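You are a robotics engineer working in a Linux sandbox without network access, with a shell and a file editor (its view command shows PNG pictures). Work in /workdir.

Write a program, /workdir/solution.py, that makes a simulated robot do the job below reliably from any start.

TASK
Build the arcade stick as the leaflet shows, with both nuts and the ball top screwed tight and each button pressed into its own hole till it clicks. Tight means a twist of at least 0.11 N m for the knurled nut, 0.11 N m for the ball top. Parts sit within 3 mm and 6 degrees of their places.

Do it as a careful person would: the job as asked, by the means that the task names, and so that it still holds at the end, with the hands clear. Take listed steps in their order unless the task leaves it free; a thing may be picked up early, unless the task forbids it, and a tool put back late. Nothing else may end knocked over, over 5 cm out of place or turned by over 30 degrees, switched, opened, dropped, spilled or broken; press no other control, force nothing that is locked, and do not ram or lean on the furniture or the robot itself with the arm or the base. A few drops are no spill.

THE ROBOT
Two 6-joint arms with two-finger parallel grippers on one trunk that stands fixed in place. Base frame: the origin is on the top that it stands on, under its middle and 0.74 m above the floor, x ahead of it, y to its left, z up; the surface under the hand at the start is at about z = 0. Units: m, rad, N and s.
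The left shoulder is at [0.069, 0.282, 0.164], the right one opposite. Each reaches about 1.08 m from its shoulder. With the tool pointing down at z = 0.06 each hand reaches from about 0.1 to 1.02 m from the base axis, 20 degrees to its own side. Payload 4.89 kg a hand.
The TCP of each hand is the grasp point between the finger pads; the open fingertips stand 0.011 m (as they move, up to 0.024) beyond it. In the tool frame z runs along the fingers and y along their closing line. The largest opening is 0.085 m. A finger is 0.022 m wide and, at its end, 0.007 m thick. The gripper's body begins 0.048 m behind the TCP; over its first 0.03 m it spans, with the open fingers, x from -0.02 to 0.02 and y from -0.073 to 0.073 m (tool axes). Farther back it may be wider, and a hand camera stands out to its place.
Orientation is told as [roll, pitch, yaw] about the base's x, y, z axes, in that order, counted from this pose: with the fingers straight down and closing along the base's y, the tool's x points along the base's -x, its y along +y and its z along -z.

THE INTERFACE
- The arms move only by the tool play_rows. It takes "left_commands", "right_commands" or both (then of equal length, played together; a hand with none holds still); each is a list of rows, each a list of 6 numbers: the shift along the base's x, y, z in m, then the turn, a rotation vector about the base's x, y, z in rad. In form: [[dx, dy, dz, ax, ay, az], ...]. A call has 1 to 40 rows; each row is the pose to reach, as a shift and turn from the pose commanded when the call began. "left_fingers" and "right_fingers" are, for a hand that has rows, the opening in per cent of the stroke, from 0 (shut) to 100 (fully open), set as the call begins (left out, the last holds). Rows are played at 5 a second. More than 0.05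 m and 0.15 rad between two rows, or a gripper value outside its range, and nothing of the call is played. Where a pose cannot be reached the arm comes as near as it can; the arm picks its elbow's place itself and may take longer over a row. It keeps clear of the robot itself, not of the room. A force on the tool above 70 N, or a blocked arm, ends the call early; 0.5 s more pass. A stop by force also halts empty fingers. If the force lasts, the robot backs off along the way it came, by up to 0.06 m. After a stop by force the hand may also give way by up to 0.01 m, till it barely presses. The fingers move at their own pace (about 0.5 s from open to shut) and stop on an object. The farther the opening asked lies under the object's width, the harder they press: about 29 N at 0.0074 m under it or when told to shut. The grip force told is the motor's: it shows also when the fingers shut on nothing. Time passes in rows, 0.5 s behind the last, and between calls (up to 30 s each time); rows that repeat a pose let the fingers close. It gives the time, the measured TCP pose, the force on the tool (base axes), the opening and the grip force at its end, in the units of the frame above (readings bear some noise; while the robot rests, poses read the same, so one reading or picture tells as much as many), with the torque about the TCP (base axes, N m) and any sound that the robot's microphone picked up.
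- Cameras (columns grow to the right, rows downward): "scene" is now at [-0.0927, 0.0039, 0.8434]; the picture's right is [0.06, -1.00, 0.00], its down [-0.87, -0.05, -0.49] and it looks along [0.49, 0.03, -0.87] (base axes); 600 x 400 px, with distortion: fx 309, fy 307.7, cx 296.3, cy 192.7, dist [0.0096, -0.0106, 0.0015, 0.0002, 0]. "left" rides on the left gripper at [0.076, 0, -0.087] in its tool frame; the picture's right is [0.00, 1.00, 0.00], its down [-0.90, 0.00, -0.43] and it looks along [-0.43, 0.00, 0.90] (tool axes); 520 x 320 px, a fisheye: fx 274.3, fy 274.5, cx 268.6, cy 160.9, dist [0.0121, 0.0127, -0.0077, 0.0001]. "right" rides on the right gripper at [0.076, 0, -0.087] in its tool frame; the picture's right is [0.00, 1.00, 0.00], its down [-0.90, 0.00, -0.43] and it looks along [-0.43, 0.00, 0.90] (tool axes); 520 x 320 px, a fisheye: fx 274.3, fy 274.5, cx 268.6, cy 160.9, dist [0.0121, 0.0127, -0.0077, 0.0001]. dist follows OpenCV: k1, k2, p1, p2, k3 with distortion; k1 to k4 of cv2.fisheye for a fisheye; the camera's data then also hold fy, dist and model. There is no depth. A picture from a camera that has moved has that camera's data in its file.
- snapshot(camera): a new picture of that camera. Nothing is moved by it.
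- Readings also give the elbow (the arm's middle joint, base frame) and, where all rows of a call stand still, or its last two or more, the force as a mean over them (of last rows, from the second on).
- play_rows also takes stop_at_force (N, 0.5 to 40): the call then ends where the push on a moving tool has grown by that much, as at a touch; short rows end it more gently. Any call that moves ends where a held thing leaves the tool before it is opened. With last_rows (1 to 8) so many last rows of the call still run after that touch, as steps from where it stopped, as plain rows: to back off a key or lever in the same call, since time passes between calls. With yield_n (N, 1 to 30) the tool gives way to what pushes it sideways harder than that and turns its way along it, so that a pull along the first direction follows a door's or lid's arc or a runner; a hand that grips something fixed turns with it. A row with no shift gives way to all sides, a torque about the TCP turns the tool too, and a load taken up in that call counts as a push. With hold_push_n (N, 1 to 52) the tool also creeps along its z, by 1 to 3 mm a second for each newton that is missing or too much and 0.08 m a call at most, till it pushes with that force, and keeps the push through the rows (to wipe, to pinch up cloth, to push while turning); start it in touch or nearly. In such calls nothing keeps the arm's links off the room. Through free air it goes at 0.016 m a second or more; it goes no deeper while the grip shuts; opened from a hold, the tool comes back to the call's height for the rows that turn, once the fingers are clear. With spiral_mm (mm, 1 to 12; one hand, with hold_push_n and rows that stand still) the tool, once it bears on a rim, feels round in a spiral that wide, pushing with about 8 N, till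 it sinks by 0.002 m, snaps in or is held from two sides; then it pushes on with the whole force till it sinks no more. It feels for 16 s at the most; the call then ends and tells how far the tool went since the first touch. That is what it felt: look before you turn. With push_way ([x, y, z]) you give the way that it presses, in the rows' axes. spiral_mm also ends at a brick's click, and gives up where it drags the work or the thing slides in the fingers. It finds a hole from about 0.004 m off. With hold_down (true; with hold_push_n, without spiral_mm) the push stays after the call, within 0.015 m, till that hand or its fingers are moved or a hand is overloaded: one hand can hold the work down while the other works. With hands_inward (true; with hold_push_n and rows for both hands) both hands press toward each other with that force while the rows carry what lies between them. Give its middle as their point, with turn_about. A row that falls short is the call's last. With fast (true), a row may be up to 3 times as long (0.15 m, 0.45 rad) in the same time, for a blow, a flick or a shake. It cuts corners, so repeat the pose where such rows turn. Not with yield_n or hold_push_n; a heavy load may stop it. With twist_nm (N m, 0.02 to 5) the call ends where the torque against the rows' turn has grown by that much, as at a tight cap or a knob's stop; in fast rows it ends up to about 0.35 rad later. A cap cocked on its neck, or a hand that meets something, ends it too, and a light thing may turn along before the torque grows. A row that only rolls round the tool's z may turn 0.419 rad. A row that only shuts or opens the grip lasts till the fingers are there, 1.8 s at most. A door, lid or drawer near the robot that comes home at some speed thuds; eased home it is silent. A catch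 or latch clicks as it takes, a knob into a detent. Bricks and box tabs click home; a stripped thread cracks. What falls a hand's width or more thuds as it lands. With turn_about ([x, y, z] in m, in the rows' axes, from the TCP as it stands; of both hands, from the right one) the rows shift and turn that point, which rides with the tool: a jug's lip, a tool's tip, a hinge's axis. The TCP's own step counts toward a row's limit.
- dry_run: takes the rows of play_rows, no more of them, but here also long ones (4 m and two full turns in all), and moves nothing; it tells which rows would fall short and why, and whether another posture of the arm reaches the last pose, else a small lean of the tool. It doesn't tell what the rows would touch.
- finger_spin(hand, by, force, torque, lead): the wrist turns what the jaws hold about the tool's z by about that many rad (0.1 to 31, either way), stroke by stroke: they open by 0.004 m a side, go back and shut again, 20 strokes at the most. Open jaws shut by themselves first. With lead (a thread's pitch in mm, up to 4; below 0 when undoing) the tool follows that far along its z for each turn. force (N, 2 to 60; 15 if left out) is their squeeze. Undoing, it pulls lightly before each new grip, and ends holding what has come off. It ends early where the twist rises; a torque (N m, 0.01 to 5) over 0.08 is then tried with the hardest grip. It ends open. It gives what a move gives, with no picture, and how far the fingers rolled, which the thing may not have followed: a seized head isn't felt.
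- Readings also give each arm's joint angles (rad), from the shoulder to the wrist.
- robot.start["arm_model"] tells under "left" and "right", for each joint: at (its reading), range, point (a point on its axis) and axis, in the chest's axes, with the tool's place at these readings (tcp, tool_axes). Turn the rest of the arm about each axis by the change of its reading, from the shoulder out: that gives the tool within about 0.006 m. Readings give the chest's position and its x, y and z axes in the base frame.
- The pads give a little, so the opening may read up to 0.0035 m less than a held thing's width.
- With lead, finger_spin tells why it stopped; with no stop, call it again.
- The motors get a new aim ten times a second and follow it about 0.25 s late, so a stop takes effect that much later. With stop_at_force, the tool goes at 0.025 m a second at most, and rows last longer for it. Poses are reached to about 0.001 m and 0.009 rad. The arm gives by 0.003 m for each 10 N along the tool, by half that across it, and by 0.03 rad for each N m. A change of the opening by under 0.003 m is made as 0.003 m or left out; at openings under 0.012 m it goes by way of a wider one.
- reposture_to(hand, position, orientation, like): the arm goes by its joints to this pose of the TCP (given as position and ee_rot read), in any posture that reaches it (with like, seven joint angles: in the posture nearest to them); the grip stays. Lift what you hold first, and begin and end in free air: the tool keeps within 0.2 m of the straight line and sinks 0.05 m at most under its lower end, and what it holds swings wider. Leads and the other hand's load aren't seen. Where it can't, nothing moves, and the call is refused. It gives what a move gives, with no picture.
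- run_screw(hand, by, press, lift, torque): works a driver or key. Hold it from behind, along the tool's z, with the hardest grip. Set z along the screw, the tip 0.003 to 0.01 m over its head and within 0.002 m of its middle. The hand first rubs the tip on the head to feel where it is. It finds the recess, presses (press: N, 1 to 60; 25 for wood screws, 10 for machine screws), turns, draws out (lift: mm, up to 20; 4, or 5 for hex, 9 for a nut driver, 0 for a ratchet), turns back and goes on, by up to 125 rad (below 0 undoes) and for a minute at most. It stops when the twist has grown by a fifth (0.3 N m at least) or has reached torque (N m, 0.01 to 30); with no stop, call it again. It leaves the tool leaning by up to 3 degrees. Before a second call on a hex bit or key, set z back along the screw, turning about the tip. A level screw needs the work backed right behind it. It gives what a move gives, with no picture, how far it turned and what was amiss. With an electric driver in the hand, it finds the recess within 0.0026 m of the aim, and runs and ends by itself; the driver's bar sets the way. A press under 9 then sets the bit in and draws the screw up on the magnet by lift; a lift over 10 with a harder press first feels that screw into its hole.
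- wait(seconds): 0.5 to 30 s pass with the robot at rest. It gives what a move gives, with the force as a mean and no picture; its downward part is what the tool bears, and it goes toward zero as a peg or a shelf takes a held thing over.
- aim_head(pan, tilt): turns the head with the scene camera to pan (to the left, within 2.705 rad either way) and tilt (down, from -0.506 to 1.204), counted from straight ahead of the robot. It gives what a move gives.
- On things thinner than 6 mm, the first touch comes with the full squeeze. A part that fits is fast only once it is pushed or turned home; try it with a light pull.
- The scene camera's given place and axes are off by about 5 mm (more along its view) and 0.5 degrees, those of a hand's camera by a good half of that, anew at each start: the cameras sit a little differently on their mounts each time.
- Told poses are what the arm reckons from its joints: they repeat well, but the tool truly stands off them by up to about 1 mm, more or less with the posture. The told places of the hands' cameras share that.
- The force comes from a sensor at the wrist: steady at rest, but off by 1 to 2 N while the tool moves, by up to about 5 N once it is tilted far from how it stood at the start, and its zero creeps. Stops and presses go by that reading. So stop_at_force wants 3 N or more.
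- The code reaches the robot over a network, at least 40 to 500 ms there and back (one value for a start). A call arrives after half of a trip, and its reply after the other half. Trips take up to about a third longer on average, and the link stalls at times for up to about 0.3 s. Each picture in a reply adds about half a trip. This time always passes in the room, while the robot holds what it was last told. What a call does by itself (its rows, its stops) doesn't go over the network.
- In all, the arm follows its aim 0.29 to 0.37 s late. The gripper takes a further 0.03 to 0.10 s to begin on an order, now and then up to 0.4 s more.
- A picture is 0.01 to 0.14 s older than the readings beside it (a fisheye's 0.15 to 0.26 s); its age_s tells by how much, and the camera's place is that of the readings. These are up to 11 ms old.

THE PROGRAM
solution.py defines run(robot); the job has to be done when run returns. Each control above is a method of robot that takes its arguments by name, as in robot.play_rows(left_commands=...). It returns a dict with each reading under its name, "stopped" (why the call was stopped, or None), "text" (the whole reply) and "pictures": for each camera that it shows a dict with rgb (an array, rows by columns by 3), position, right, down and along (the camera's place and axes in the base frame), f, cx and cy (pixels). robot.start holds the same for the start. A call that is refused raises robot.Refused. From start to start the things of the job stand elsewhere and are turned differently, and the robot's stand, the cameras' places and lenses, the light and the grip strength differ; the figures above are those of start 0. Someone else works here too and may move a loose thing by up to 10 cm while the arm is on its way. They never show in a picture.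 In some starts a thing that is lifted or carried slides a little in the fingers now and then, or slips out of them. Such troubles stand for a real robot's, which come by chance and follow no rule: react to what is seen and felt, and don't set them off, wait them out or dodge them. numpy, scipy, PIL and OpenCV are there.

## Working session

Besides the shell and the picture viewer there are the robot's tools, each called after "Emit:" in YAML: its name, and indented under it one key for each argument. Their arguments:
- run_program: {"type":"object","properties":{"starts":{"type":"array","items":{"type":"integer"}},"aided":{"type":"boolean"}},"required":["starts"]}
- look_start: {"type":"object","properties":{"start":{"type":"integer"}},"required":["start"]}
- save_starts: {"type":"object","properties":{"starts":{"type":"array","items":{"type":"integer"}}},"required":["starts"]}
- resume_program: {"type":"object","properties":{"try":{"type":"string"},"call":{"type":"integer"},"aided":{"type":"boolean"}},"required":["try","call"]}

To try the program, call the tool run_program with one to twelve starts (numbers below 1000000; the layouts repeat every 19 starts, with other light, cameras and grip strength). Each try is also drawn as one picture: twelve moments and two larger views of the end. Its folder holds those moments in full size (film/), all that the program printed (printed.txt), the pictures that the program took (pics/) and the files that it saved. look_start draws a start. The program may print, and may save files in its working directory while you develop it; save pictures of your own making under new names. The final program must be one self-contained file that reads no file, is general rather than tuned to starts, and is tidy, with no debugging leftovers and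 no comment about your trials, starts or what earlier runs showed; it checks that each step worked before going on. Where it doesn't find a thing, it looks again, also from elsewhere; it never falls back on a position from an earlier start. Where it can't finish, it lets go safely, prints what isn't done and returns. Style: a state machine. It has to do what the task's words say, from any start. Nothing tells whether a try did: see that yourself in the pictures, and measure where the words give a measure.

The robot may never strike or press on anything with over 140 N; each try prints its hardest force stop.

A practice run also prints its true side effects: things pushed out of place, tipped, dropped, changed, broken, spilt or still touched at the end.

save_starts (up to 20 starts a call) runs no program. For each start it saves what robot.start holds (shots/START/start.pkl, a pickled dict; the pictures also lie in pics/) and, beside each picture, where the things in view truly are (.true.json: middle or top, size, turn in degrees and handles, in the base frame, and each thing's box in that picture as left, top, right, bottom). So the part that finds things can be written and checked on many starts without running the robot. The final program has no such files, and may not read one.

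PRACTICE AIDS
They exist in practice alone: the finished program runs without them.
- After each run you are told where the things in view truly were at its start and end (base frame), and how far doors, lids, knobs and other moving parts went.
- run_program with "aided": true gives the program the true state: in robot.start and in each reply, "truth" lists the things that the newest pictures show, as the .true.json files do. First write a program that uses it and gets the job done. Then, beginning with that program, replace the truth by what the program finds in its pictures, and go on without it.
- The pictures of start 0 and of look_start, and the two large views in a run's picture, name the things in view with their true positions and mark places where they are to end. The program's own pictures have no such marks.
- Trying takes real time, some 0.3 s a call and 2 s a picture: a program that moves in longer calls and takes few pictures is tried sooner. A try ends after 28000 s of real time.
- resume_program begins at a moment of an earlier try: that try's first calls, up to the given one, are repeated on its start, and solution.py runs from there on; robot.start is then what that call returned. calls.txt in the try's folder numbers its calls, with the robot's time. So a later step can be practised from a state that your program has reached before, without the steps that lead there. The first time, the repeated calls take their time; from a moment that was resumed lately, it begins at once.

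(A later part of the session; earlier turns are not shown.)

```bash
cd /workdir; cat dev/s3_room.py dev/s4_arm.py
```

```text
# ---------------------------------------------------------------- the workplace

CELL = 2 * MM
CORNER = np.array([-0.10, -0.80])
CELLS = np.stack(np.broadcast_arrays(CORNER[0] + CELL * np.arange(480)[:, None],
                                     CORNER[1] + CELL * np.arange(800)[None, :], 0.0), -1)

# Measured from the tray's middle: what bounds the bench, and the leaflet that leans on the back wall.
BENCH_HALF, BACK_WALL = 0.59, 0.35
LEAFLET_FOOT, LEAFLET_HALF, LEAFLET_SLOPE, LEAFLET_TOP = 0.155, 0.215, 1.98, 0.27
# Where the axes of the arm's links may go, clear of the rack on the left and of the sill on the right.
LINK_LEFT, LINK_RIGHT, LINK_AHEAD = 0.525, -0.51, 0.28


def height_at(relief, points):
    cells = np.clip(np.round((points[..., :2] - CORNER) / CELL).astype(int), 0, np.array(relief.shape) - 1)
    return relief[cells[..., 0], cells[..., 1]]


def built_up(relief, blocks):
    """The relief with upright blocks on it, each as wide and as high as its points."""
    layer = np.zeros_like(relief)
    for points in sorted(blocks, key=lambda points: points[:, 2].max()):
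        corners = cv2.convexHull(((points[:, 1::-1] - CORNER[::-1]) / CELL * 16).astype(np.int32))
        cv2.fillConvexPoly(layer, corners, float(points[:, 2].max()), shift=4)
    return np.maximum(relief, layer)


def widened(relief, margin):
    size = 2 * round(margin / CELL) + 1
    return cv2.dilate(relief, cv2.getStructuringElement(cv2.MORPH_ELLIPSE, (size, size)))


def blocks_of(sighting):
    return [sighting.middle + block @ sighting.axes.T for block in sighting.kind.blocks]


def apart(first, second):
    return float(np.linalg.norm((first - second)[:2]))


class Room:
    """What is known of the bench: the tray, the case with what is on it, the cloth and the loose parts."""

    def __init__(self, tray, case, bases):
        self.case, self.bases = case, bases
        self.fitted, self.filled, self.loose = [], set(), []
        self.cloth = np.zeros(CELLS.shape[:2], np.uint8)
        self.set_tray(tray)

    def set_tray(self, tray):
        self.tray = tray
        x, y = np.moveaxis(((CELLS - tray.middle) @ tray.axes)[..., :2], -1, 0)
        within = np.minimum(TRAY.half[0] - np.abs(x), TRAY.half[1] - np.abs(y))
        self.floor = np.where(within > 0, TRAY.floor, 0.0).astype(np.float32)
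        ground = np.where((within > 0) & (within < TRAY.rim_width), TRAY.rim, self.floor)
        x, y = np.moveaxis((CELLS - tray.middle)[..., :2], -1, 0)
        leaflet = np.clip((x - LEAFLET_FOOT) * LEAFLET_SLOPE + 0.02, 0, LEAFLET_TOP)
        ground = np.where((np.abs(y) < LEAFLET_HALF) & (x > LEAFLET_FOOT), leaflet, ground)
        ground = np.where((np.abs(y) > BENCH_HALF) | (x > BACK_WALL), 2.0, ground)
        posts = [tray.middle + tray.axes @ [px, py, 0.0] + circle(radius, top) for px, py, radius, top in TRAY.pegs]
        posts += [at_height(base, 0.0) + circle(0.078, 0.22) for base in self.bases] + [circle(0.05, 0.22)]
        self.ground = built_up(ground.astype(np.float32), posts)

    def on_case(self, local):
        """A point given over the panel, in the case's axes."""
        return placed(self.case, local[:2], local[2])

    def fixed_relief(self):
        """The height everywhere of all but the loose things."""
        blocks = [placed(self.case, CASE_HALF * [[1, 1], [-1, 1], [-1, -1], [1, -1]])]
        blocks += [self.on_case([*(WELL + [0, reach]), 0]) + circle(2 * MM, STUD_HEIGHT)
                   for reach in (-STUD_REACH, STUD_REACH)]
        for kind, local in self.fitted:
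            blocks += blocks_of(Sighting(kind, self.on_case(local), yawed(self.case[3]), 1.0))
        return built_up(self.ground, blocks)

    def relief(self, without=None):
        """The height everywhere of everything, but for what was seen where the sighting `without` is."""
        folds = cv2.distanceTransform(self.cloth, cv2.DIST_L2, 3) * CELL
        relief = np.maximum(self.fixed_relief(), np.minimum(0.055, folds + 0.006 * self.cloth))
        others = [seen for seen in self.loose if seen.score > 0.45
                  and (without is None or apart(seen.middle, without.middle) > without.kind.span)]
        return built_up(relief, [block for seen in others for block in blocks_of(seen)])

    def overreach(self, links):
        """How far the arm's links lie beyond the space that is free for them."""
        if links is None:
            return 1.0
        x, y = (links[1:, :2] - self.tray.middle[:2]).T
        return max(0.0, y.max() - LINK_LEFT, LINK_RIGHT - y.min(), x.max() - LINK_AHEAD, 0.09 - links[:, 2].min())

    def supports(self, kind, point):
        """The heights of what a part at this point may rest on."""
        if (np.abs(localised(self.case, point)) < CASE_HALF - 0.004).all():
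            return [PANEL_Z, PANEL_Z + 0.0025]
        heights = [float(height_at(self.floor, point))]
        if kind is WASHER and apart(point, self.tray.middle + self.tray.axes @ TRAY.pedestal) < 0.02:
            return [TRAY.pedestal[2]] + heights
        near = height_at(self.ground, point + circle(0.004, 0.0))
        return heights + [TRAY.rim] * bool(np.isclose(near, TRAY.rim).any())

    # -- looking

    def recognise(self, kind, views, guess, thorough):
        """The best fit among the ways in which the part may rest about here."""
        sight = unit(guess.middle - views[-1].eye)
        ways = [guess.axes]
        if kind not in (LEVER, BALL):
            ways = [np.eye(3)]
        if kind not in (LEVER, BALL, WASHER) and thorough:
            ways += [upright_axes(heading(k * math.pi / 6)) for k in range(12 if kind.ends_differ else 6)]
            ways += [upright_axes(-UP)] * kind.ends_differ
        fits = []
        for floor in self.supports(kind, guess.middle):
            for axes in ways:
                middle = guess.middle + sight * (floor + kind.rest(axes[:, 2]) - guess.middle[2]) / sight[2]
                turning = kind is LEVER or abs(axes[2, 2]) < 0.7 and kind is not BALL
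                moves = freedom((5, 5, 2 * (kind is BALL and len(views) > 1)), (0, 0, 10 * turning))
                seen = fit(kind, views, middle, axes, moves, (7, 4, 2, 2))
                fits.append((seen.score + 0.08 * (axes[2, 2] > 0.7), len(fits), seen))
        return max(fits)[2]

    def notice(self, view, kinds):
        """Notes the parts of these kinds that the view shows, and where the cloth lies."""
        middle = view.eye + np.clip(view.on_plane(view.centre, 0.0) - view.eye, -0.2, 0.2)
        flat, points, pixels = view.plan_view(view.rgb, at_height(middle, 0.02), (0.3, 0.3), 1.5 * MM)
        fixed = self.fixed_relief()

        def open_spots(strength, least, count, z):
            spots = [view.on_plane(pixels[spot], z)
                     for spot in peaks(strength * view.shows(pixels), 6, least, 60)]
            return [spot for spot in spots if self.is_open(view, spot, fixed)][:count]

        self.loose = [self.seen_again(view, old) if self.is_open(view, old.middle, fixed) else old for old in self.loose]
        self.loose = [seen for seen in self.loose if seen.score > 0.3]
        for kind in sorted(set(kinds) - {LEVER}, key=lambda kind: kind.name):
            strength = blobs(tint(flat, kind.colour), min(kind.radius, 0.014) * 0.7 / (1.5 * MM))
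            for spot in open_spots(strength, 0.035, 5, 0.02):
                guess = Sighting(kind, spot, np.eye(3), 0.0)
                seen = self.recognise(kind, [view], guess, False)
                self.note(view, seen if seen.score > 0.65 else self.recognise(kind, [view], guess, True), fixed)
        if LEVER in kinds:
            holes = open_spots(blobs(tint(flat, "black"), 1.5), 0.06, 25, TRAY.floor + LEVER.foot)
            for first, second in itertools.combinations(holes, 2):
                if abs(apart(first, second) - 2 * STUD_REACH) < 0.004:
                    axes = yawed(math.atan2(*(first - second)[1::-1]) + math.pi / 2)
                    guess = Sighting(LEVER, (first + second) / 2, axes, 0.0)
                    self.note(view, self.recognise(LEVER, [view], guess, False), fixed)
        self.note_cloth(view)

    def seen_again(self, view, old):
        """The sighting, weighed with what this view shows there."""
        if view.shows(view.pixels(old.middle + old.kind.points[::7] @ old.axes.T)).mean() < 0.8:
            return old
        new = fit(old.kind, [view], old.middle, old.axes, freedom((3, 3, 0), (0, 0, 3)), (5, 3, 2))
        score = new.score * has_colour(view, new)
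        return (new if score > 0.6 else old)._replace(score=(old.score + score) / 2)

    def is_open(self, view, point, fixed):
        """Whether the view reaches this point over the bench, past the case and the leaflet."""
        sight = point + (view.eye - point) * np.linspace(0, 0.8, 30)[:, None]
        return bool(np.linalg.norm(view.eye - point) < 0.45 and point[0] > CORNER[0] and point[2] < PANEL_Z
                    and (height_at(fixed, sight) < sight[:, 2] + 0.004).all())

    def note(self, view, seen, fixed):
        """Keeps a fair sighting, unless as good a one is known there."""
        same = [old for old in self.loose if old.kind is seen.kind and apart(old.middle, seen.middle) < 0.014]
        least = max([0.4 if seen.axes[2, 2] > 0.7 else 0.55] + [old.score + 0.2 for old in same])
        if seen.score > least and has_colour(view, seen) and self.is_open(view, seen.middle, fixed):
            self.forget(seen.middle, seen.kind)
            self.loose.append(seen._replace(score=0.9 * seen.score))

    def forget(self, point, kind=None):
        self.loose = [old for old in self.loose if apart(old.middle, point) >= 0.014 or kind not in (None, old.kind)]

    def note_cloth(self, view):
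        pixels = view.pixels(CELLS + 0.008 * UP)
        rgb = sample(view.rgb, pixels)
        steep = np.linalg.norm(CELLS[..., :2] - view.eye[:2], axis=-1) < 0.8 * view.eye[2]
        shown = steep & view.shows(pixels) & (tint(rgb, "red") < 0.5)
        self.cloth[shown] = tint(rgb, "teal")[shown] > 0.3
        self.cloth = cv2.morphologyEx(self.cloth, cv2.MORPH_OPEN, np.ones((3, 3)))

    def leads(self, kind):
        """The sightings of this kind, the most trustworthy first."""
        def trust(seen):
            rivals = [old.score for old in self.loose if apart(old.middle, seen.middle) < 0.014]
            return 2 * seen.score - max(rivals)

        return sorted((seen for seen in self.loose if seen.kind is kind), key=trust, reverse=True)


def has_colour(view, seen):
    """Whether the inside of the outline has the part's colour."""
    if seen.kind is LEVER:
        return True
    points, _, _ = seen.kind.outline(view, seen.middle, seen.axes)
    pixels = view.pixels(points)
    rings = pixels.mean(0) + (pixels - pixels.mean(0)) * np.array([0.45, 0.6, 0.75, 1.35])[:, None, None]
    rgb = sample(view.rgb, rings)
    shade = tint(rgb, seen.kind.colour)
    if COLOURS[seen.kind.colour][1]:
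        return shade[:3].mean() > 0.5
    colourful = np.median(np.ptp(rgb[:3], axis=-1) / (rgb[:3].max(-1) + 20))
    return colourful < 0.2 and np.mean(np.median(shade[:3], axis=0) > shade[3] + 0.12) > 0.55


# ---------------------------------------------------------------- an arm

UPPER_ARM, FOREARM, WRIST_OFFSET, WRIST_LINK, HAND_LENGTH = 0.425, 0.392, 0.134, 0.100, 0.242
ROLL_LIMIT = 2.9


class Arm:
    """One arm, with the pose that it was last told and its camera's measured mounting."""

    def __init__(self, job, hand):
        self.job, self.hand, self.side = job, hand, SIDE[hand]
        self.shoulder = np.array(job.reply["chest position"]) + job.reply["arm_model"][hand]["point"][0]
        self.mount, self.held = None, None
        self.sync()

    def read(self, name):
        return np.array(self.job.reply[f"{self.hand}_{name}"], float)

    @property
    def position(self):
        return self.read("position")

    @property
    def attitude(self):
        return Rotation.from_euler("xyz", self.read("ee_rot")).as_matrix()

    @property
    def width(self):
        return float(self.read("width"))

    def sync(self, share=1.0):
        """Moves the reckoned commanded pose toward the measured one."""
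        if share == 1.0:
            self.aim, self.aim_attitude = self.position, self.attitude
        else:
            self.aim = self.aim + share * (self.position - self.aim)
            self.aim_attitude = turn(share * turn_vector(self.attitude @ self.aim_attitude.T)) @ self.aim_attitude

    # -- kinematics

    def wrist_frame(self, position, back):
        """The wrist's middle, the arm's plane and the axis from which the hand's roll is counted."""
        wrist = position + HAND_LENGTH * back
        out = (wrist - self.shoulder)[:2]
        pan = math.atan2(out[1], out[0]) + self.side * math.asin(min(1.0, WRIST_OFFSET / np.linalg.norm(out)))
        return wrist, pan, unit(np.cross(heading(pan + math.pi / 2), back))

    def roll(self, position, attitude):
        zero = self.wrist_frame(position, attitude[:, 2])[2]
        return math.atan2(np.cross(zero, attitude[:, 0]) @ attitude[:, 2], zero @ attitude[:, 0])

    def rolled(self, position, back, roll):
        ahead = turn(back * roll) @ self.wrist_frame(position, back)[2]
        return np.stack([ahead, np.cross(back, ahead), back], 1)

    def links(self, position, attitude):
        """Points along the forearm and the wrist, or None where the arm cannot take the pose."""
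        wrist, pan, zero = self.wrist_frame(position, attitude[:, 2])
        across = heading(pan + math.pi / 2)
        knuckle = wrist - WRIST_LINK * zero
        reach, rise = (knuckle - self.shoulder) @ heading(pan), knuckle[2] - self.shoulder[2]
        span = math.hypot(reach, rise)
        if (not 0.14 < span < 0.80 or abs(attitude[:, 2] @ across) > 0.93
                or apart(wrist, self.shoulder) < 0.235):
            return None
        lift = math.atan2(rise, reach) + math.acos((UPPER_ARM ** 2 + span ** 2 - FOREARM ** 2) / (2 * UPPER_ARM * span))
        elbow = self.shoulder + UPPER_ARM * (math.cos(lift) * heading(pan) + math.sin(lift) * UP)
        end = knuckle + self.side * WRIST_OFFSET * across
        return np.array([elbow, (elbow + end) / 2, end, knuckle, wrist, wrist - 0.08 * attitude[:, 2]])

    def line(self, position, attitude, step=0.04, start=None):
        """Poses along a straight line; the hand rolls the way that keeps its wrist in range."""
        first, first_attitude = start or (self.aim, self.aim_attitude)
        rolls = self.roll(first, first_attitude), self.roll(position, attitude)
        count = max(1, math.ceil(np.linalg.norm(position - first) / step))
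        if np.linalg.norm(turn_vector(attitude @ first_attitude.T)) < 0.03 and abs(rolls[1] - rolls[0]) < 2.0:
            return [(first + (position - first) * k / count, attitude) for k in range(1, count + 1)]
        while True:
            poses = [(first, first_attitude)]
            for share in np.arange(1, count + 1) / count:
                place = first + (position - first) * share
                back = unit(first_attitude[:, 2] * (1 - share) + attitude[:, 2] * share)
                poses.append((place, self.rolled(place, back, rolls[0] * (1 - share) + rolls[1] * share)))
            most = max(np.linalg.norm(turn_vector(b[1] @ a[1].T)) for a, b in zip(poses, poses[1:]))
            if most < 0.14 or count > 120:
                return poses[1:]
            count = max(count + 1, math.ceil(count * most / 0.135))

    # -- moves

    def rows(self, poses):
        """The poses as shifts and turns from the commanded one, the turns growing on past a half turn."""
        rows, last = [], np.zeros(3)
        for position, attitude in poses:
            twist = turn_vector(attitude @ self.aim_attitude.T)
            last = min(twist, twist - 2 * math.pi * unit(twist), key=lambda v: np.linalg.norm(v - last))
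            rows.append([float(v) for v in (*(position - self.aim), *last)])
        return rows

    def can(self, poses, onward=()):
        poses = poses[::-1][::math.ceil(len(poses) / 14)][::-1] + list(onward)
        try:
            reply = self.job.robot.dry_run(**{f"{self.hand}_commands": self.rows(poses)})
        except self.job.robot.Refused:
            return False
        return "fall short" not in reply["text"]

    def play(self, poses, opening=None, **options):
        if opening is not None:
            options[f"{self.hand}_fingers"] = float(np.clip(100 * opening / STROKE, 0, 100))
        self.job.call("play_rows", **{f"{self.hand}_commands": self.rows(poses)}, **options)
        self.aim, self.aim_attitude = poses[-1]

    def follow(self, poses, opening=None, rest=1):
        """Moves through free air, and checks that the hand arrives."""
        poses = poses + poses[-1:] * rest
        size = math.ceil(len(poses) / math.ceil(len(poses) / 22))
        for first in range(0, len(poses), size):
            self.play(poses[first:first + size], opening)
            miss = max(np.linalg.norm(self.position - self.aim) / 0.001,
                       np.linalg.norm(turn_vector(self.attitude @ self.aim_attitude.T)) / 0.008)
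            if self.job.reply["stopped"] or miss > 5:
                self.sync()
                raise Trouble(f"the {self.hand} arm stopped short ({self.job.reply['stopped']})")
        self.sync(1.0 if miss > 1 else 0.3)

    def move(self, position=None, attitude=None, opening=None, step=0.04, rest=1):
        position = self.aim if position is None else np.asarray(position, float)
        attitude = self.aim_attitude if attitude is None else attitude
        self.follow(self.line(position, attitude, step), opening, rest)

    def settle(self, position, attitude):
        """Goes to a near pose, and makes up for what is missing there."""
        self.move(position, attitude, step=0.02, rest=2)
        for _ in range(2):
            if apart(self.position, position) > 0.3 * MM:
                self.sync()
                self.move(position, attitude)

    def touch(self, position, force, step=2 * MM):
        """Goes straight toward the position; tells whether it ended at a touch."""
        poses = self.line(position, self.aim_attitude, step)
        poses += poses[-1:]
        for first in range(0, len(poses), 40):
            self.play(poses[first:first + 40], stop_at_force=force)
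            if self.job.reply["stopped"]:
                self.sync()
                return True
        if np.linalg.norm(self.position - position) > 4 * MM:
            self.sync()
            raise Trouble(f"the {self.hand} arm stopped short")
        return False

    def set_fingers(self, opening):
        self.play([(self.aim, self.aim_attitude)] * 4, opening)

    # -- what the hand holds and sees

    def to_base(self, seen):
        return seen._replace(middle=self.position + self.attitude @ seen.middle, axes=self.attitude @ seen.axes)

    def to_hand(self, seen):
        return seen._replace(middle=(seen.middle - self.position) @ self.attitude, axes=self.attitude.T @ seen.axes)

    def points(self, opening=None):
        """Points on the hand and on what it holds, in its own axes."""
        return np.vstack([hand_points(opening or self.width), *(blocks_of(self.held) if self.held else [])])

    def look(self, past_load=True):
        self.job.call("snapshot", camera=self.hand)
        return self.view(past_load)

    def view(self, past_load=True):
        """The last picture, without the fingers and, if so asked, without what they hold."""
        view = View(self.job.pictures[self.hand], self.mount)
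        for side in (1, -1):
            view.mask(self.position + finger_points(self.width, side) @ self.attitude.T)
        if self.held and past_load:
            view.mask(blocks_of(self.to_base(self.held))[0])
        return view
```

```bash
cd /workdir; cat dev/s5_plan.py dev/s9_dev.py
```

```text
# ---------------------------------------------------------------- planning

Pose = namedtuple("Pose", "cost position attitude opening")

# How far the hand may lean over the bench with its camera on the upper side, and on the lower one.
LEAN_UP, LEAN_DOWN = math.radians(62), math.radians(40)
APPROACH = 0.06


def is_upright(seen):
    return seen.axes[2, 2] > 0.996


def crowding(reliefs, points):
    """A cost for the nearness of these points to the relief, given as widened more and more."""
    depths = [(height_at(relief, points) - points[..., 2]).max() for relief in reliefs]
    return 8.0 * (depths[0] > 0) + 300 * max(depths[0], 0) + 1.0 * (depths[1] > 0) + 0.3 * (depths[2] > 0)


def swept(position, attitude, opening):
    """The hand's points on its way to the pose along its own axis."""
    backs = np.array([0.0, 0.008, 0.02, 0.04, APPROACH])[:, None, None] * UP
    return position + (hand_points(opening) + backs) @ attitude.T


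class Planner:
    """Chooses grasps, places to set a part down, and ways between them."""

    def __init__(self, room):
        self.room = room

    def reliefs(self, without=None):
        relief = self.room.relief(without)
        return [widened(relief, margin * MM) for margin in (2, 4, 8)]

    def home(self, arm):
        return np.array([self.room.tray.middle[0] + 0.05, self.room.tray.middle[1] + 0.27 * arm.side, 0.24])

    def allows(self, arm, position, attitude):
        return self.room.overreach(arm.links(position, attitude)) == 0 and abs(arm.roll(position, attitude)) < ROLL_LIMIT

    def route(self, arm, position, attitude, opening=None, onward=None):
        """The lowest clear way to the pose from which the hand can go `onward`, or None."""
        relief, points = widened(self.room.relief(), 0.008), arm.points(opening)
        allowed = self.room.overreach(arm.links(arm.aim, arm.aim_attitude))
        start, refusals = (arm.aim, arm.aim_attitude), 0

        def is_clear(pose):
            hand = pose[0] + points @ pose[1].T
            return ((height_at(relief, hand) < hand[:, 2] - 0.008).all()
                    and self.room.overreach(arm.links(*pose)) <= allowed + 0.005)

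        for hub, height in itertools.product((False, True), (0.0, 0.10, 0.125, 0.15, 0.18, 0.24)):
            stops = [(at_height(arm.aim, max(height, arm.aim[2])), arm.aim_attitude)]
            stops += [(at_height(self.home(arm), max(height, 0.15)), np.eye(3))] * hub
            stops += [(at_height(position, max(height, position[2])), attitude), (position, attitude)]
            legs = [arm.line(*stop, start=last) for last, stop in zip([start] + stops, stops)]
            if refusals > hub or not all(is_clear(pose) for leg in legs[1:] for pose in leg):
                continue
            poses = [pose for leg in legs for pose in leg + leg[-1:] * (len(leg) > 1)]
            if arm.can(poses, [] if onward is None else arm.line(onward, attitude, start=stops[-1])):
                return poses
            refusals = hub + 1
        return None

    def best(self, arm, poses):
        """The cheapest pose that the arm can come up to along the hand's axis, with the way to its approach."""
        failed = []

        def cost(pose):
            wrist = pose.position + HAND_LENGTH * pose.attitude[:, 2]
            return pose.cost + sum(0.8 for other in failed if np.linalg.norm(wrist - other) < 0.03)

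        poses = list(poses)
        while poses and len(failed) < 14:
            pose = poses.pop(min(range(len(poses)), key=lambda k: cost(poses[k])))
            for approach in (APPROACH, 0.09, 0.12):
                before = pose.position + approach * pose.attitude[:, 2]
                if self.has_space(arm, before, pose):
                    way = self.route(arm, before, pose.attitude, pose.opening, pose.position)
                    if way:
                        return pose, way
                    break
            failed.append(pose.position + HAND_LENGTH * pose.attitude[:, 2])
        raise Trouble(f"no way for the {arm.hand} arm")

    def has_space(self, arm, position, pose):
        hand = position + arm.points(pose.opening) @ pose.attitude.T
        return (height_at(widened(self.room.relief(), 0.008), hand) < hand[:, 2] - 0.008).all()

    def effort(self, arm, position, attitude):
        roll = arm.roll(position, attitude)
        return 0.08 * abs(roll) + 0.05 * abs(roll - arm.roll(arm.aim, arm.aim_attitude))

    def grasps(self, arm, seen, shun=None):
        """Ways to take the part: straight down if it stands, else leaning toward its top so as to right it."""
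        kind, axis = seen.kind, seen.axes[:, 2]
        reliefs, lean = self.reliefs(seen), angle_between(axis, UP)
        floor = seen.middle[2] - kind.rest(axis) - (0.004 if kind is WASHER and seen.middle[2] > 0.012 else 0)
        toward = math.atan2(axis[1], axis[0])
        if kind is LEVER:
            yaws = turn_vector(seen.axes)[2] + np.array([0.5, -0.5]) * math.pi
        elif 0.3 < lean < 2.9 and kind is not BALL:
            yaws = toward + np.array([0.0, math.pi])
        else:
            yaws = toward + np.radians(np.arange(0, 360, 10))
        tilts = np.radians([0, 17, 30, 40, 50, 60, -17, -30, -40])
        for yaw, tilt in itertools.product(yaws, np.r_[tilts, lean] if 0.05 < lean < LEAN_UP else tilts):
            attitude = leaning(yaw, tilt)
            back = attitude[:, 2]
            tip = seen.middle + kind.level * axis - back * (kind.reach if lean < 0.3 else min(kind.reach, 0.4 * kind.radius))
            lowest = floor + (0.4 * MM if kind is WASHER else 1.5 * MM) + 0.011 * abs(math.sin(tilt))
            position = at_height(tip, max(tip[2], lowest)) + tip_depth(kind.width) * back
            if not (self.allows(arm, position, attitude) and self.allows(arm, position + APPROACH * back, attitude)):
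                continue
            own = attitude.T @ axis
            left = angle_between(own, UP)
            cost = self.effort(arm, position, attitude) + 0.5 * abs(tilt) + 2.0 * (left > 0.05) + 4.0 * abs(own[1])
            cost += 4.0 * max(0.0, left - (LEAN_UP if own[0] < 0 else LEAN_DOWN) + 0.02)
            if shun is not None:
                cost += 4.0 * abs(attitude[:, 1] @ shun)
            for gap, dearer in ((0.010, 0.0), (0.005, 0.4)):
                opening = kind.width + gap
                yield Pose(cost + dearer + crowding(reliefs, swept(position, attitude, opening)),
                           position, attitude, opening)

    def free_spots(self, arm, relief, count=8):
        """Points on the tray's floor, on the arm's side, that are far from everything."""
        room = cv2.distanceTransform((np.abs(relief - TRAY.floor) < MM).astype(np.uint8), cv2.DIST_L2, 5) * CELL
        own = arm.side * (CELLS[..., 1] - self.room.tray.middle[1]) > -0.03
        room *= own & (np.linalg.norm(CELLS[..., :2] - arm.shoulder[:2], axis=-1) > 0.26)
        spots = []
        for _ in range(count):
            cell = np.unravel_index(room.argmax(), room.shape)
            spots.append((CELLS[cell] + TRAY.floor * UP, float(room[cell])))
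            room *= np.linalg.norm(CELLS - CELLS[cell], axis=-1) > 0.03
        return spots

    def set_downs(self, arm):
        """Ways to set the held part on a free spot, as nearly upright as may be."""
        held, reliefs = arm.held, self.reliefs()
        righting = turn_vector(upright_axes(held.axes[:, 2]).T)
        full, opening = np.linalg.norm(righting), held.kind.width + 0.008
        limit = LEAN_DOWN + (LEAN_UP - LEAN_DOWN) * max(0.0, unit(righting)[1])
        leans = sorted({0.0, min(full, limit + 0.03), min(full, limit - 0.15), min(full, limit - 0.4)})
        for (spot, room), lean in itertools.product(self.free_spots(arm, self.room.relief()), leans):
            for yaw in np.radians(np.arange(0, 360, 15)):
                attitude = yawed(yaw) @ turn(unit(righting) * lean)
                part = (blocks_of(held)[0] @ attitude.T)[:, 2].min()
                hand = (hand_points(held.kind.width) @ attitude.T)[:, 2].min()
                position = at_height(spot - attitude @ held.middle, spot[2] - min(part + 3 * MM, hand - 0.7 * MM))
                if self.allows(arm, position, attitude) and self.allows(arm, position + APPROACH * attitude[:, 2], attitude):
                    cost = self.effort(arm, position, attitude) + 6.0 * (full - lean)
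                    cost += 700 * max(0.0, part - hand - 2 * MM)
                    cost += 60 * max(0.0, held.kind.radius + 0.03 - room) + 10 * (room < held.kind.radius + 0.004)
                    yield Pose(cost + crowding(reliefs, swept(position, attitude, opening)), position, attitude, opening)


# ---- dev logging
import pickle, time, traceback
np.set_printoptions(precision=1, suppress=True, linewidth=200)
OPT = dict(nospin=False, stop=None, first=0)
#OPT
class Dev(Job):
    def __init__(self, robot):
        self.log, self.known, self.state = [], {}, ''
        self.out = open('log.txt', 'w')
        super().__init__(robot); self.note()
    def say(self, *a): print(*a, file=self.out, flush=True)
    def note(self):
        for t in self.reply.get('truth') or []:
            n = t['name']
            if 'nut' in n:
                k = [m for m in self.known if 'nut' in m]
                near = [m for m in k if np.linalg.norm(np.array(self.known[m]['centre']) - t['centre']) < 0.03]
                self.known[near[0] if near else n + str(len(k))] = t; continue
            if n in self.known and np.linalg.norm(np.array(self.known[n]['centre']) - t['centre']) > 0.004 and not (self.steps and self.step.kind.name.split()[0] in n and self.state not in ('find', 'search', 'survey', 'calibrate')):
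                self.say('   MOVED', n, self.known[n]['centre'], t['centre'], t.get('tilt'))
            self.known[n] = t
    def truth(self, seen):
        T = [t for t in self.reply.get('truth') or [] if seen.kind.name.split()[0] in t['name'].split() and ('button' in t['name']) == ('button' in seen.kind.name)]
        if not T: return None, None
        t = min(T, key=lambda t: np.linalg.norm(seen.middle - t['centre']))
        return np.array(t['centre']) - UP * (0.0043 if seen.kind is LEVER else 0.0012 if seen.kind is BALL and t['tilt'] < 10 else 0.001 if 'button' in t['name'] else 0), t
    def show(self, seen, base=None):
        m, t = self.truth(base or seen)
        return '%s %s ax %s s%.2f' % (seen.kind.name, seen.middle / MM, np.round(seen.axes[:, 2] * 100).astype(int), seen.score) + ('' if t is None else ' err %s tilt %s' % (((base or seen).middle - m) / MM, t['tilt']))
    def call(self, name, **kw):
        super().call(name, **kw); self.calls = getattr(self, 'calls', 0) + 1
        extra = [x for x in self.reply['text'].split('\n') if x and not x.startswith(('left', 'right', 'chest', 'head', 'time', 'stops so', 'truth'))]
        if extra and name != 'snapshot':
            h = self.arm.hand if self.arm else 'left'
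            self.say('   ', name, '; '.join(extra)[:230], 'z %.1f w %.1f F' % (self.reply[h + '_position'][2] / MM, self.reply[h + '_width'] / MM), np.array(self.reply[h + '_contact_force']))
        if name == 'snapshot':
            self.note(); cam = kw['camera']; a = self.arms[cam == 'right']
            self.log.append(dict(tag=self.state, kind=self.steps[0].kind.name if self.steps else '', hand=cam, pic=self.pictures[cam], pos=a.position, att=a.attitude, w=a.width, mount=a.mount, truth=self.reply.get('truth'),
                held=[(b.hand, b.position, b.attitude, b.held.middle, b.held.axes) for b in self.arms if b.held], case=self.room and self.room.case, tray=self.room and self.room.tray[1:3], t=self.reply['time']))
    def advance(self, state):
        self.state = n = state.__name__; t0 = time.process_time(); tr = self.troubles
        if n == 'next_step' and OPT['first'] and len(self.steps) == len(STEPS): self.steps = [STEPS[i] for i in OPT['first']]
        if n == 'screw' and OPT['nospin']: state = self.release
        if n == OPT['stop']: return None
        nxt = super().advance(state); a = self.arm; info = ''
        if self.troubles > tr: info = 'TROUBLE'
        elif n == 'calibrate': info = 'mount %s case %s' % (a.mount * 1000, self.room.case * 1000)
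        elif n == 'survey': info = 'tray %s ' % (self.room.tray.middle / MM) + ' '.join('%s%.2f' % (s.kind.name[:3], s.score) for s in self.room.loose)
        elif n == 'find' and nxt == self.pick: info = self.show(self.target)
        elif n == 'pick': info = 'w %.1f tilt %.0f held %s look %s s%.2f' % (a.width / MM, math.degrees(angle_between(a.attitude[:, 2], UP)), a.held.middle / MM, self.first_look.middle / MM, self.first_look.score)
        elif n == 'carry': info = 'w %.1f ' % (a.width / MM) + self.show(self.now, a.to_base(a.held))
        elif n == 'inspect': info = '%s ' % self.hole_seen + self.show(a.held, a.to_base(a.held))
        elif n == 'insert': info = 'z %.1f' % (a.position[2] / MM)
        elif n == 'verify': info = self.show(self.last) + ' off %s' % ((localised(self.room.case, self.last.middle) - self.room.fitted[-1][1][:2]) / MM)
        if n != 'next_step': self.say('%d t%.0f p%d %s' % (self.calls if hasattr(self, 'calls') else 0, self.reply['time'], len(self.log), n), info)
        return nxt
def run(robot):
    job = Dev(robot)
    try: job.run()
    finally: pickle.dump(job.log, open('data.pkl', 'wb'))
```

```bash
cd /workdir; cat dev/s6_job.py
```

```text
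# ---------------------------------------------------------------- the job

# Heights are those of the part's foot over the panel, in mm: where it meets the top of what it goes on or
# in, how low it must get in the fingers and how low it may, and where it ends. `lead` is its thread's pitch.
Step = namedtuple("Step", "kind hole spot entry inside lowest seat lead")
STEPS = ([Step(LEVER, None, WELL, 0, -27.5, -33, -29.5, 0)]
         + [Step(NUT, None, WELL + [0, reach], 9, 8, 4, 2.5, 0.7) for reach in (-STUD_REACH, STUD_REACH)]
         + [Step(COVER, None, None, 44, 6, 0, 2.5, 0), Step(WASHER, None, None, 44, 9, 3, 2.5, 0),
            Step(BALL, None, None, 44, 42.2, 38, 35, 1.0)]
         + [Step(BUTTONS[name], name, hole(name), 0, -4, -6.5, -20, 0)
            for name in ("red", "yellow", "green", "start", "orange", "blue", "white")])
TIGHT = 0.16
BUTTON_TOP = 0.008
MOST_PUSH = 55.0
MOST_TROUBLES = 10

# Views of the case (yaw, height, tilt), and of the bench from the tray's middle (x, y to the side, yaw, tilt).
CASE_VIEWS = ((0.0, 0.14, 0.4), (1.0, 0.13, 0.0), (-0.6, 0.11, 0.0), (-2.2, 0.13, 0.0))
BENCH_VIEWS = ((0.12, 0.14, 0, 0.2), (0.12, 0.34, 0, 0.1), (-0.02, 0.36, 0, 0.35), (-0.06, 0.33, 0, 0.8),
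               (-0.06, 0.14, 0, 0.35))
OTHER_VIEWS = ((-0.05, 0.0, 0, 0.6), (0.12, 0.0, 0, 0.2), (0.20, 0.33, 0, -0.2), (0.12, 0.36, -1.57, 0.5),
               (-0.05, 0.36, -1.2, 0.6), (-0.13, 0.20, -0.9, 0.8), (0.0, 0.22, -1.57, 0.3), (-0.10, 0.42, -0.5, 0.9))
MEETING = np.array([0.40, 0.0, 0.26])


class Job:
    """The state machine. Each state does one thing, checks it, and returns the next state."""

    def __init__(self, robot):
        self.robot, self.reply, self.pictures = robot, dict(robot.start), dict(robot.start["pictures"])
        self.arms = [Arm(self, hand) for hand in HANDS]
        self.arm = self.room = self.planner = self.target = None
        self.steps, self.shaft, self.troubles = list(STEPS), WELL, 0

    def call(self, name, **arguments):
        try:
            reply = getattr(self.robot, name)(**arguments)
        except self.robot.Refused as refusal:
            raise Trouble(f"{name} was refused: {refusal}") from None
        self.reply = {**self.reply, "stopped": None, **reply}
        self.pictures.update(reply.get("pictures") or {})

    def run(self):
        state = self.orient
        while state:
            state = self.advance(state)

    def advance(self, state):
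        try:
            return state()
        except Trouble as trouble:
            print(f"{state.__name__}: {trouble}")
            self.troubles += 1
            return self.recover if self.troubles < MOST_TROUBLES else self.give_up

    # -- helpers

    @property
    def step(self):
        return self.steps[0]

    @property
    def wanted(self):
        return [step.kind for step in self.steps]

    def other(self, arm):
        return self.arms[arm is self.arms[0]]

    def go(self, arm, position, attitude, opening=None):
        way = self.planner.route(arm, position, attitude, opening)
        if way is None:
            raise Trouble(f"no way for the {arm.hand} arm")
        arm.follow(way, opening)

    def try_go(self, arm, position, attitude, opening=None):
        way = self.planner.allows(arm, position, attitude) and self.planner.route(arm, position, attitude, opening)
        if way:
            arm.follow(way, opening)
        return bool(way)

    def park(self, arm):
        if np.linalg.norm(arm.position - self.planner.home(arm)) > 0.01:
            self.go(arm, self.planner.home(arm), np.eye(3))

    def use(self, arm):
        self.park(self.other(arm))
        self.arm = arm

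    def scan(self, arm):
        view = arm.look()
        self.room.notice(view, self.wanted)
        return view

    def scan_from(self, arm, x, y, yaw, tilt):
        position = at_height(self.room.tray.middle + [x, y * arm.side, 0.0], 0.2)
        return self.scan(arm) if self.try_go(arm, position, leaning(yaw * arm.side, tilt), STROKE) else None

    def locate_case(self, view):
        """Measures the case anew, for it slides when worked on."""
        room = self.room
        outline = panel_outline(room.filled, not room.fitted)
        pose, edges = fit_panel(view, room.case, outline)
        if len(edges[0]) < 45:
            score, pose = search_panel(view, room.filled, not room.fitted, room.case, (0.26, 0.26))
            pose, edges = fit_panel(view, pose, outline)
            if score < 0.5 or len(edges[0]) < 45:
                raise Trouble("the case is not in sight")
        room.case = pose

    def spot(self, step):
        return self.shaft if step.spot is None else step.spot

    def seat(self, step):
        """Where the step's part belongs, in the case's axes."""
        return np.array([*self.spot(step), step.seat * MM + step.kind.foot])

    # -- states: getting to know the bench

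    def orient(self):
        """Finds the tray and the case with the head's camera."""
        view = View(self.pictures["scene"])
        tray = search_tray(view)
        score, case = search_panel(view, (), True, tray.middle, (0.3, 0.45))
        if tray.score < 0.45 or score < 0.7:
            for arm in self.arms:
                arm.move([0.45, 0.24 * arm.side, 0.30 + 0.02 * (self.troubles % 3)], np.eye(3))
            self.call("aim_head", pan=0.15 * (self.troubles % 3 - 1), tilt=1.05)
            self.call("snapshot", camera="scene")
            raise Trouble("the tray and the case are not both in sight")
        self.room = Room(tray, case, [arm.shoulder for arm in self.arms])
        self.planner = Planner(self.room)
        return self.calibrate

    def calibrate(self):
        """Measures how a hand's camera is mounted, on the case's holes."""
        arm = next(arm for arm in self.arms[::-1] if arm.mount is None)
        self.use(arm)
        pictures, edges, pose = [], [], self.room.case
        for yaw, height, tilt in CASE_VIEWS:
            position = at_height(pose, height) + (0.01 + 0.05 * tilt) * heading(yaw * arm.side)
            self.go(arm, position, leaning(yaw * arm.side, tilt), STROKE)
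            view = arm.look()
            rough = search_panel(view, (), True, pose, (0.26, 0.26) if not pictures else (0.17, 0.17))[1]
            pose, seen = fit_panel(view, rough, panel_outline((), True), free_height=True)
            if len(seen[0]) < 60:
                raise Trouble("the case is not in sight")
            pictures.append(view.picture)
            edges.append(seen)
        pose, mount, miss = fit_mount(pictures, edges, pose)
        if miss > 0.4:
            raise Trouble(f"the {arm.hand} camera's views of the case disagree")
        tray = self.room.tray
        self.room.set_tray(tray._replace(middle=tray.middle + at_height(pose - self.room.case, 0.0)))
        self.room.case, arm.mount = pose, mount
        return self.survey

    def survey(self):
        """Looks over the arm's half of the bench."""
        views = [view for view in (self.scan_from(self.arm, *place) for place in BENCH_VIEWS) if view]
        tray = self.room.tray
        if views:
            self.room.set_tray(fit(TRAY, views, tray.middle, tray.axes, freedom((8, 8, 0), (0, 0, 1)), (9, 6, 4, 2)))
        return self.next_step if self.other(self.arm).mount is not None else self.calibrate

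    # -- states: getting a part in hand

    def next_step(self):
        self.troubles = self.regrips = self.misses = 0
        self.refuted, self.lookouts, self.ball_axis, self.shun = [], None, UP, None
        return self.find if self.steps else self.finish

    def find(self):
        """Follows the best lead to the step's part, and measures the part from near by."""
        kind = self.step.kind
        leads = [lead for lead in self.room.leads(kind) if all(apart(lead.middle, old) > 0.01 for old in self.refuted)]
        if not leads or leads[0].score < 0.45:
            return self.search
        lead = self.target = leads[0]
        self.use(self.arms[bool(lead.middle[1] < self.room.tray.middle[1])] if not self.step.hole or True else None)
        seen = self.examine(lead)
        if seen is None:
            self.room.forget(lead.middle, kind)
            self.refuted.append(lead.middle)
            return self.find
        self.room.forget(lead.middle)
        self.room.loose.append(seen)
        self.target, self.lookouts = seen, None
        return self.pick

    def examine(self, lead):
        arm, kind = self.arm, lead.kind
        standing = lead if kind is LEVER else lead._replace(axes=np.eye(3))
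        grasp, way = self.planner.best(arm, self.planner.grasps(arm, standing, self.shun))
        before, views = way[-1][0], []
        for offset in ((0.045, 0, 0.01), (0.03, 0.03, 0.03), (0.03, -0.03, 0.03), (0, 0, 0.04)):
            if self.try_go(arm, before + grasp.attitude @ offset, grasp.attitude, grasp.opening):
                views.append(self.scan(arm))
                break
        self.go(arm, before, grasp.attitude, grasp.opening)
        views.append(self.scan(arm))
        near = [seen for seen in self.room.leads(kind) if apart(seen.middle, lead.middle) < 0.025]
        guess = self.room.recognise(kind, views[:1], near[0] if near else lead, False)
        rivals = [self.room.recognise(rival, views, guess, True) for rival in set(self.wanted) if rival.colour == kind.colour]
        seen = max(rivals, key=lambda seen: seen.score)
        if seen.kind is not kind or seen.score < 0.45 or not any(has_colour(view, seen) for view in views):
            return None
        if kind is BALL:
            way_in, clear = max((ball_hole(view, seen.middle) for view in views), key=lambda found: found[1])
            seen = seen._replace(axes=upright_axes(-way_in if clear > 0.3 else self.ball_axis))
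        return seen

    def search(self):
        """Looks from one more place: first about where the part was last, then all over the bench."""
        if self.lookouts is None:
            self.lookouts = []
            arms = [self.arm, self.other(self.arm)]
            if self.target and self.target.kind is self.step.kind:
                x, y, _ = self.target.middle - self.room.tray.middle
                self.lookouts = [(self.arm, x + dx, y * self.arm.side + dy, 0.0, tilt)
                                 for dx, dy, tilt in ((0.04, 0, 0.1), (-0.02, 0, 0.4), (0.04, -0.08, 0.1))]
            self.lookouts += [(arm, *place) for arm in arms for place in BENCH_VIEWS + OTHER_VIEWS]
        if not self.lookouts:
            self.lookouts, self.refuted = None, []
            self.troubles += 3
            raise Trouble(f"the {self.step.kind.name} is nowhere to be seen")
        arm, *place = self.lookouts.pop(0)
        self.use(arm)
        self.scan_from(arm, *place)
        return self.find

    def pick(self):
        """Takes the part, and checks that it is between the pads."""
        arm, seen = self.arm, self.target
        grasp, way = self.planner.best(arm, self.planner.grasps(arm, seen, self.shun))
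        far = np.linalg.norm(way[-1][0] - arm.aim) > 0.02 or np.trace(grasp.attitude.T @ arm.aim_attitude) < 2.9
        arm.follow(way, grasp.opening)
        if far and fit(seen.kind, [self.scan(arm)], seen.middle, seen.axes, freedom((2, 2, 0))).score < 0.3:
            raise Trouble(f"the {seen.kind.name} is no longer there")
        if arm.touch(grasp.position, 8, 4 * MM):
            raise Trouble(f"something is in the way to the {seen.kind.name}")
        arm.set_fingers(0.0)
        if abs(arm.width - seen.kind.width) > 3.5 * MM:
            raise Trouble(f"the fingers closed to {arm.width / MM:.1f} mm on the {seen.kind.name}")
        held = arm.to_hand(seen)
        arm.held = held._replace(middle=held.middle * [1, 0, 1])
        self.first_look = self.look_in_hand(arm.look(past_load=False))
        self.room.forget(seen.middle)
        arm.move(arm.aim + 0.05 * UP, step=0.02)
        return self.inspect if seen.kind is BALL else self.carry if is_upright(arm.held) else self.set_down

    def look_in_hand(self, view):
        arm, kind = self.arm, self.arm.held.kind
        held = arm.to_base(arm.held)
        moves = freedom((4, 0, 4 * (kind is LEVER)), (0, 8 * (kind is not BALL), 3 * (kind is LEVER)), arm.attitude)
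        return arm.to_hand(fit(kind, [view], held.middle, held.axes, moves, (12, 7, 4, 2, 2)))

    def inspect(self):
        """Shows the ball's underside to the other hand's camera, to see where its hole is."""
        arm, viewer = self.arm, self.other(self.arm)
        side = arm.side * math.pi / 2
        found = [ball_hole(arm.view(past_load=False), arm.to_base(self.first_look).middle)]
        found = []
        for attitude in (leaning(side, 1.1), leaning(-side, -0.35)):
            self.go(arm, MEETING - attitude @ arm.held.middle, attitude)
            if not found:
                facing = leaning(side, -1.0)
                self.go(viewer, MEETING + [0, -0.18 * arm.side, 0.01] - facing @ CAMERA_AT, facing, STROKE)
            for view in (viewer.look(), arm.look(past_load=False)):
                ball = fit(BALL, [view], arm.to_base(arm.held).middle, np.eye(3), freedom((4, 4, 4)), (12, 7, 4, 2, 2))
                way_in, clear = ball_hole(view, ball.middle)
                found.append((clear * (ball.score > 0.35), len(found), -way_in @ arm.attitude))
            if max(found)[0] > 0.3:
                break
        viewer.move(viewer.aim + [0, -0.06 * arm.side, 0.03])
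        self.park(viewer)
        clear, _, axis = max(found)
        self.hole_seen = clear > 0.3
        arm.held = arm.held._replace(axes=upright_axes(axis if self.hole_seen else UP))
        return self.carry if self.hole_seen and is_upright(arm.held) else self.set_down

    def set_down(self):
        """Stands the part on a free spot, to take it again squarely."""
        arm, kind = self.arm, self.arm.held.kind
        pose, way = self.planner.best(arm, self.planner.set_downs(arm))
        arm.follow(way)
        arm.move(pose.position + 0.012 * pose.attitude[:, 2], step=0.02)
        arm.touch(pose.position, 3)
        left = arm.to_base(arm.held)
        self.let_go(pose.opening)
        arm.move(pose.position + APPROACH * pose.attitude[:, 2], step=0.02)
        if kind is BALL:
            self.ball_axis = left.axes[:, 2] if left.axes[2, 2] < 0.9 else UP
            self.shun = None if self.hole_seen else pose.attitude[:, 1]
        self.room.loose.append(left._replace(score=0.9))
        self.refuted, self.regrips = [], self.regrips + 1
        if self.regrips > 6:
            raise Trouble(f"the {kind.name} will not stand")
        return self.find

    def let_go(self, opening):
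        self.arm.held = None
        self.arm.set_fingers(opening)

    # -- states: putting it in its place

    def working_attitude(self, step):
        """The hand's attitude over the step's place: across the case's length, or clear of what is on it."""
        arm, place = self.arm, self.room.on_case(self.seat(step))
        yaws = self.room.case[3] + (np.radians(np.arange(0, 360, 15)) if step.hole else np.array([0.5, -0.5]) * math.pi)
        reliefs, costs = self.planner.reliefs(), []
        for yaw in yaws:
            attitude, position = yawed(yaw), at_height(place, 0.088)
            cost = self.planner.effort(arm, position, attitude) + 20 * (not self.planner.allows(arm, position, attitude))
            if step.hole:
                cost += crowding(reliefs, swept(position, attitude, step.kind.width + 0.01))
            costs.append(cost)
        return yawed(yaws[np.argmin(costs)])

    def carry(self):
        """Brings the part over its place, and measures that place and the part in the hand."""
        arm, step = self.arm, self.step
        attitude = self.working_attitude(step)
        above = self.room.on_case([*self.spot(step), step.entry * MM + step.kind.foot + 0.02])
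        position = above - attitude @ arm.held.middle + attitude[:, 0] * (0.03 if step.hole else 0.0)
        while not self.try_go(arm, position, attitude):
            position = position + 0.015 * UP
            if position[2] > 0.22:
                raise Trouble(f"no way to the case for the {arm.hand} arm")
        self.locate_case(arm.look())
        self.now = self.look_in_hand(arm.view(past_load=False))
        return self.insert

    def insert(self):
        """Lowers the part onto or into its place, and checks by the depth that it went in."""
        arm, step, held = self.arm, self.step, self.arm.held
        attitude = arm.aim_attitude
        if step.kind is LEVER:
            own = turn_vector(attitude @ held.axes)[2] if False else math.atan2(*(attitude @ held.axes)[1::-1, 0])
            attitude = yawed(wrap(self.room.case[3] - own, math.pi)) @ attitude
        level = self.room.on_case([*self.spot(step), step.kind.foot]) - attitude @ held.middle
        arm.move(at_height(level, arm.aim[2]), attitude, rest=0)
        arm.settle(level + (step.entry + 4) * MM * UP, attitude)
        arm.touch(level + step.lowest * MM * UP, 4)
        if arm.position[2] > level[2] + step.inside * MM:
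            reached = (arm.position[2] - level[2]) / MM
            arm.move(at_height(arm.aim, level[2] + (step.entry + 10) * MM), step=0.01)
            raise Trouble(f"the {step.kind.name} stopped {reached - step.inside:.1f} mm short")
        return self.screw if step.lead else self.release

    def screw(self):
        """Turns the part on till it is tight."""
        arm, step, turned = self.arm, self.step, 0.0
        arm.held = None
        while turned < 70:
            self.call("finger_spin", hand=arm.hand, by=31, lead=step.lead, torque=TIGHT)
            arm.sync()
            turned += max(float(self.reply["fingers rolled"]), 3.0)
            if "rose to the torque" in self.reply["text"]:
                arm.move(arm.aim + 0.04 * UP, step=0.02)
                return self.verify
        raise Trouble(f"the {step.kind.name} does not get tight")

    def release(self):
        arm = self.arm
        self.let_go(self.step.kind.width + 0.008)
        arm.move(arm.aim + (0.015 if self.step.hole else 0.05) * UP, step=0.02)
        return self.press if self.step.hole else self.verify

    def press(self):
        """Presses the button with the shut fingertips, harder and harder, till it clicks."""
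        arm = self.arm
        top = self.room.on_case([*self.step.spot, BUTTON_TOP + tip_depth(0.0)])
        arm.move(opening=0.0, rest=3)
        arm.settle(top + 0.008 * UP, arm.aim_attitude)
        free, clicked = arm.read("contact_force"), False
        arm.touch(top - 0.003 * UP, 3)
        start = arm.aim
        while True:
            clicked = clicked or "snap" in self.reply["text"] or "click" in self.reply["text"]
            push = arm.read("contact_force") - free
            if clicked or push[2] > MOST_PUSH or self.reply["stopped"] and push[2] > 30 or arm.aim[2] < start[2] - 0.03:
                break
            arm.play([(arm.aim + at_height(push * 0.1 * MM, -2.5 * MM), arm.aim_attitude)], None)
        proud = arm.position[2] - top[2]
        arm.follow(arm.line(at_height(arm.aim, start[2] + 0.03), arm.aim_attitude, 0.01))
        if not clicked or abs(proud) > 2 * MM:
            raise Trouble(f"the {self.step.kind.name} did not click home ({proud / MM:.1f} mm proud)")
        return self.verify

    def verify(self):
        """Looks whether the part sits in its place."""
        arm, step, kind = self.arm, self.step, self.step.kind
        attitude = arm.aim_attitude if step.hole else self.working_attitude(step)
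        seat = self.room.on_case(self.seat(step))
        self.room.fitted.append((kind, self.seat(step)))
        self.room.filled |= {step.hole} - {None}
        self.go(arm, at_height(seat, 0.165 if kind is BALL else 0.135) + 0.03 * attitude[:, 0], attitude, STROKE)
        view = arm.look()
        self.locate_case(view)
        self.checked(view)
        self.steps.pop(0)
        return self.next_step

    def checked(self, view):
        step, kind = self.step, self.step.kind
        seat, axes = self.room.on_case(self.seat(step)), yawed(self.room.case[3])
        self.last = fit(kind, [view], seat, axes, freedom((2, 2, 0), (0, 0, 1 * (kind is LEVER))), (5, 3, 2))
        if kind in (LEVER, COVER) and self.last.score > 0.4:
            self.shaft = localised(self.room.case, self.last.middle)

    # -- states: trouble and the end

    def recover(self):
        """Gets the hand clear, and takes the work up again where that makes sense."""
        if self.room is None:
            return self.orient
        arm = self.arm
        arm.sync()
        if arm.held and abs(arm.width - arm.held.kind.width) > 3.5 * MM:
            self.target, arm.held = arm.to_base(arm.held), None
        if not arm.held and arm.width < 0.06:
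            arm.set_fingers(arm.width + 0.008)
        arm.move(arm.aim + 0.04 * arm.aim_attitude[:, 2] * (arm.aim[2] < 0.15), step=0.02)
        if any(arm.mount is None for arm in self.arms):
            return self.calibrate
        if not hasattr(self, "regrips"):
            return self.next_step
        return self.set_down if arm.held else self.find

    def give_up(self):
        print("Not done:", ", ".join(step.kind.name for step in self.steps))
        return None

    def finish(self):
        self.park(self.arm)
        print("The arcade stick is built.")
        return None


def run(robot):
    Job(robot).run()
```

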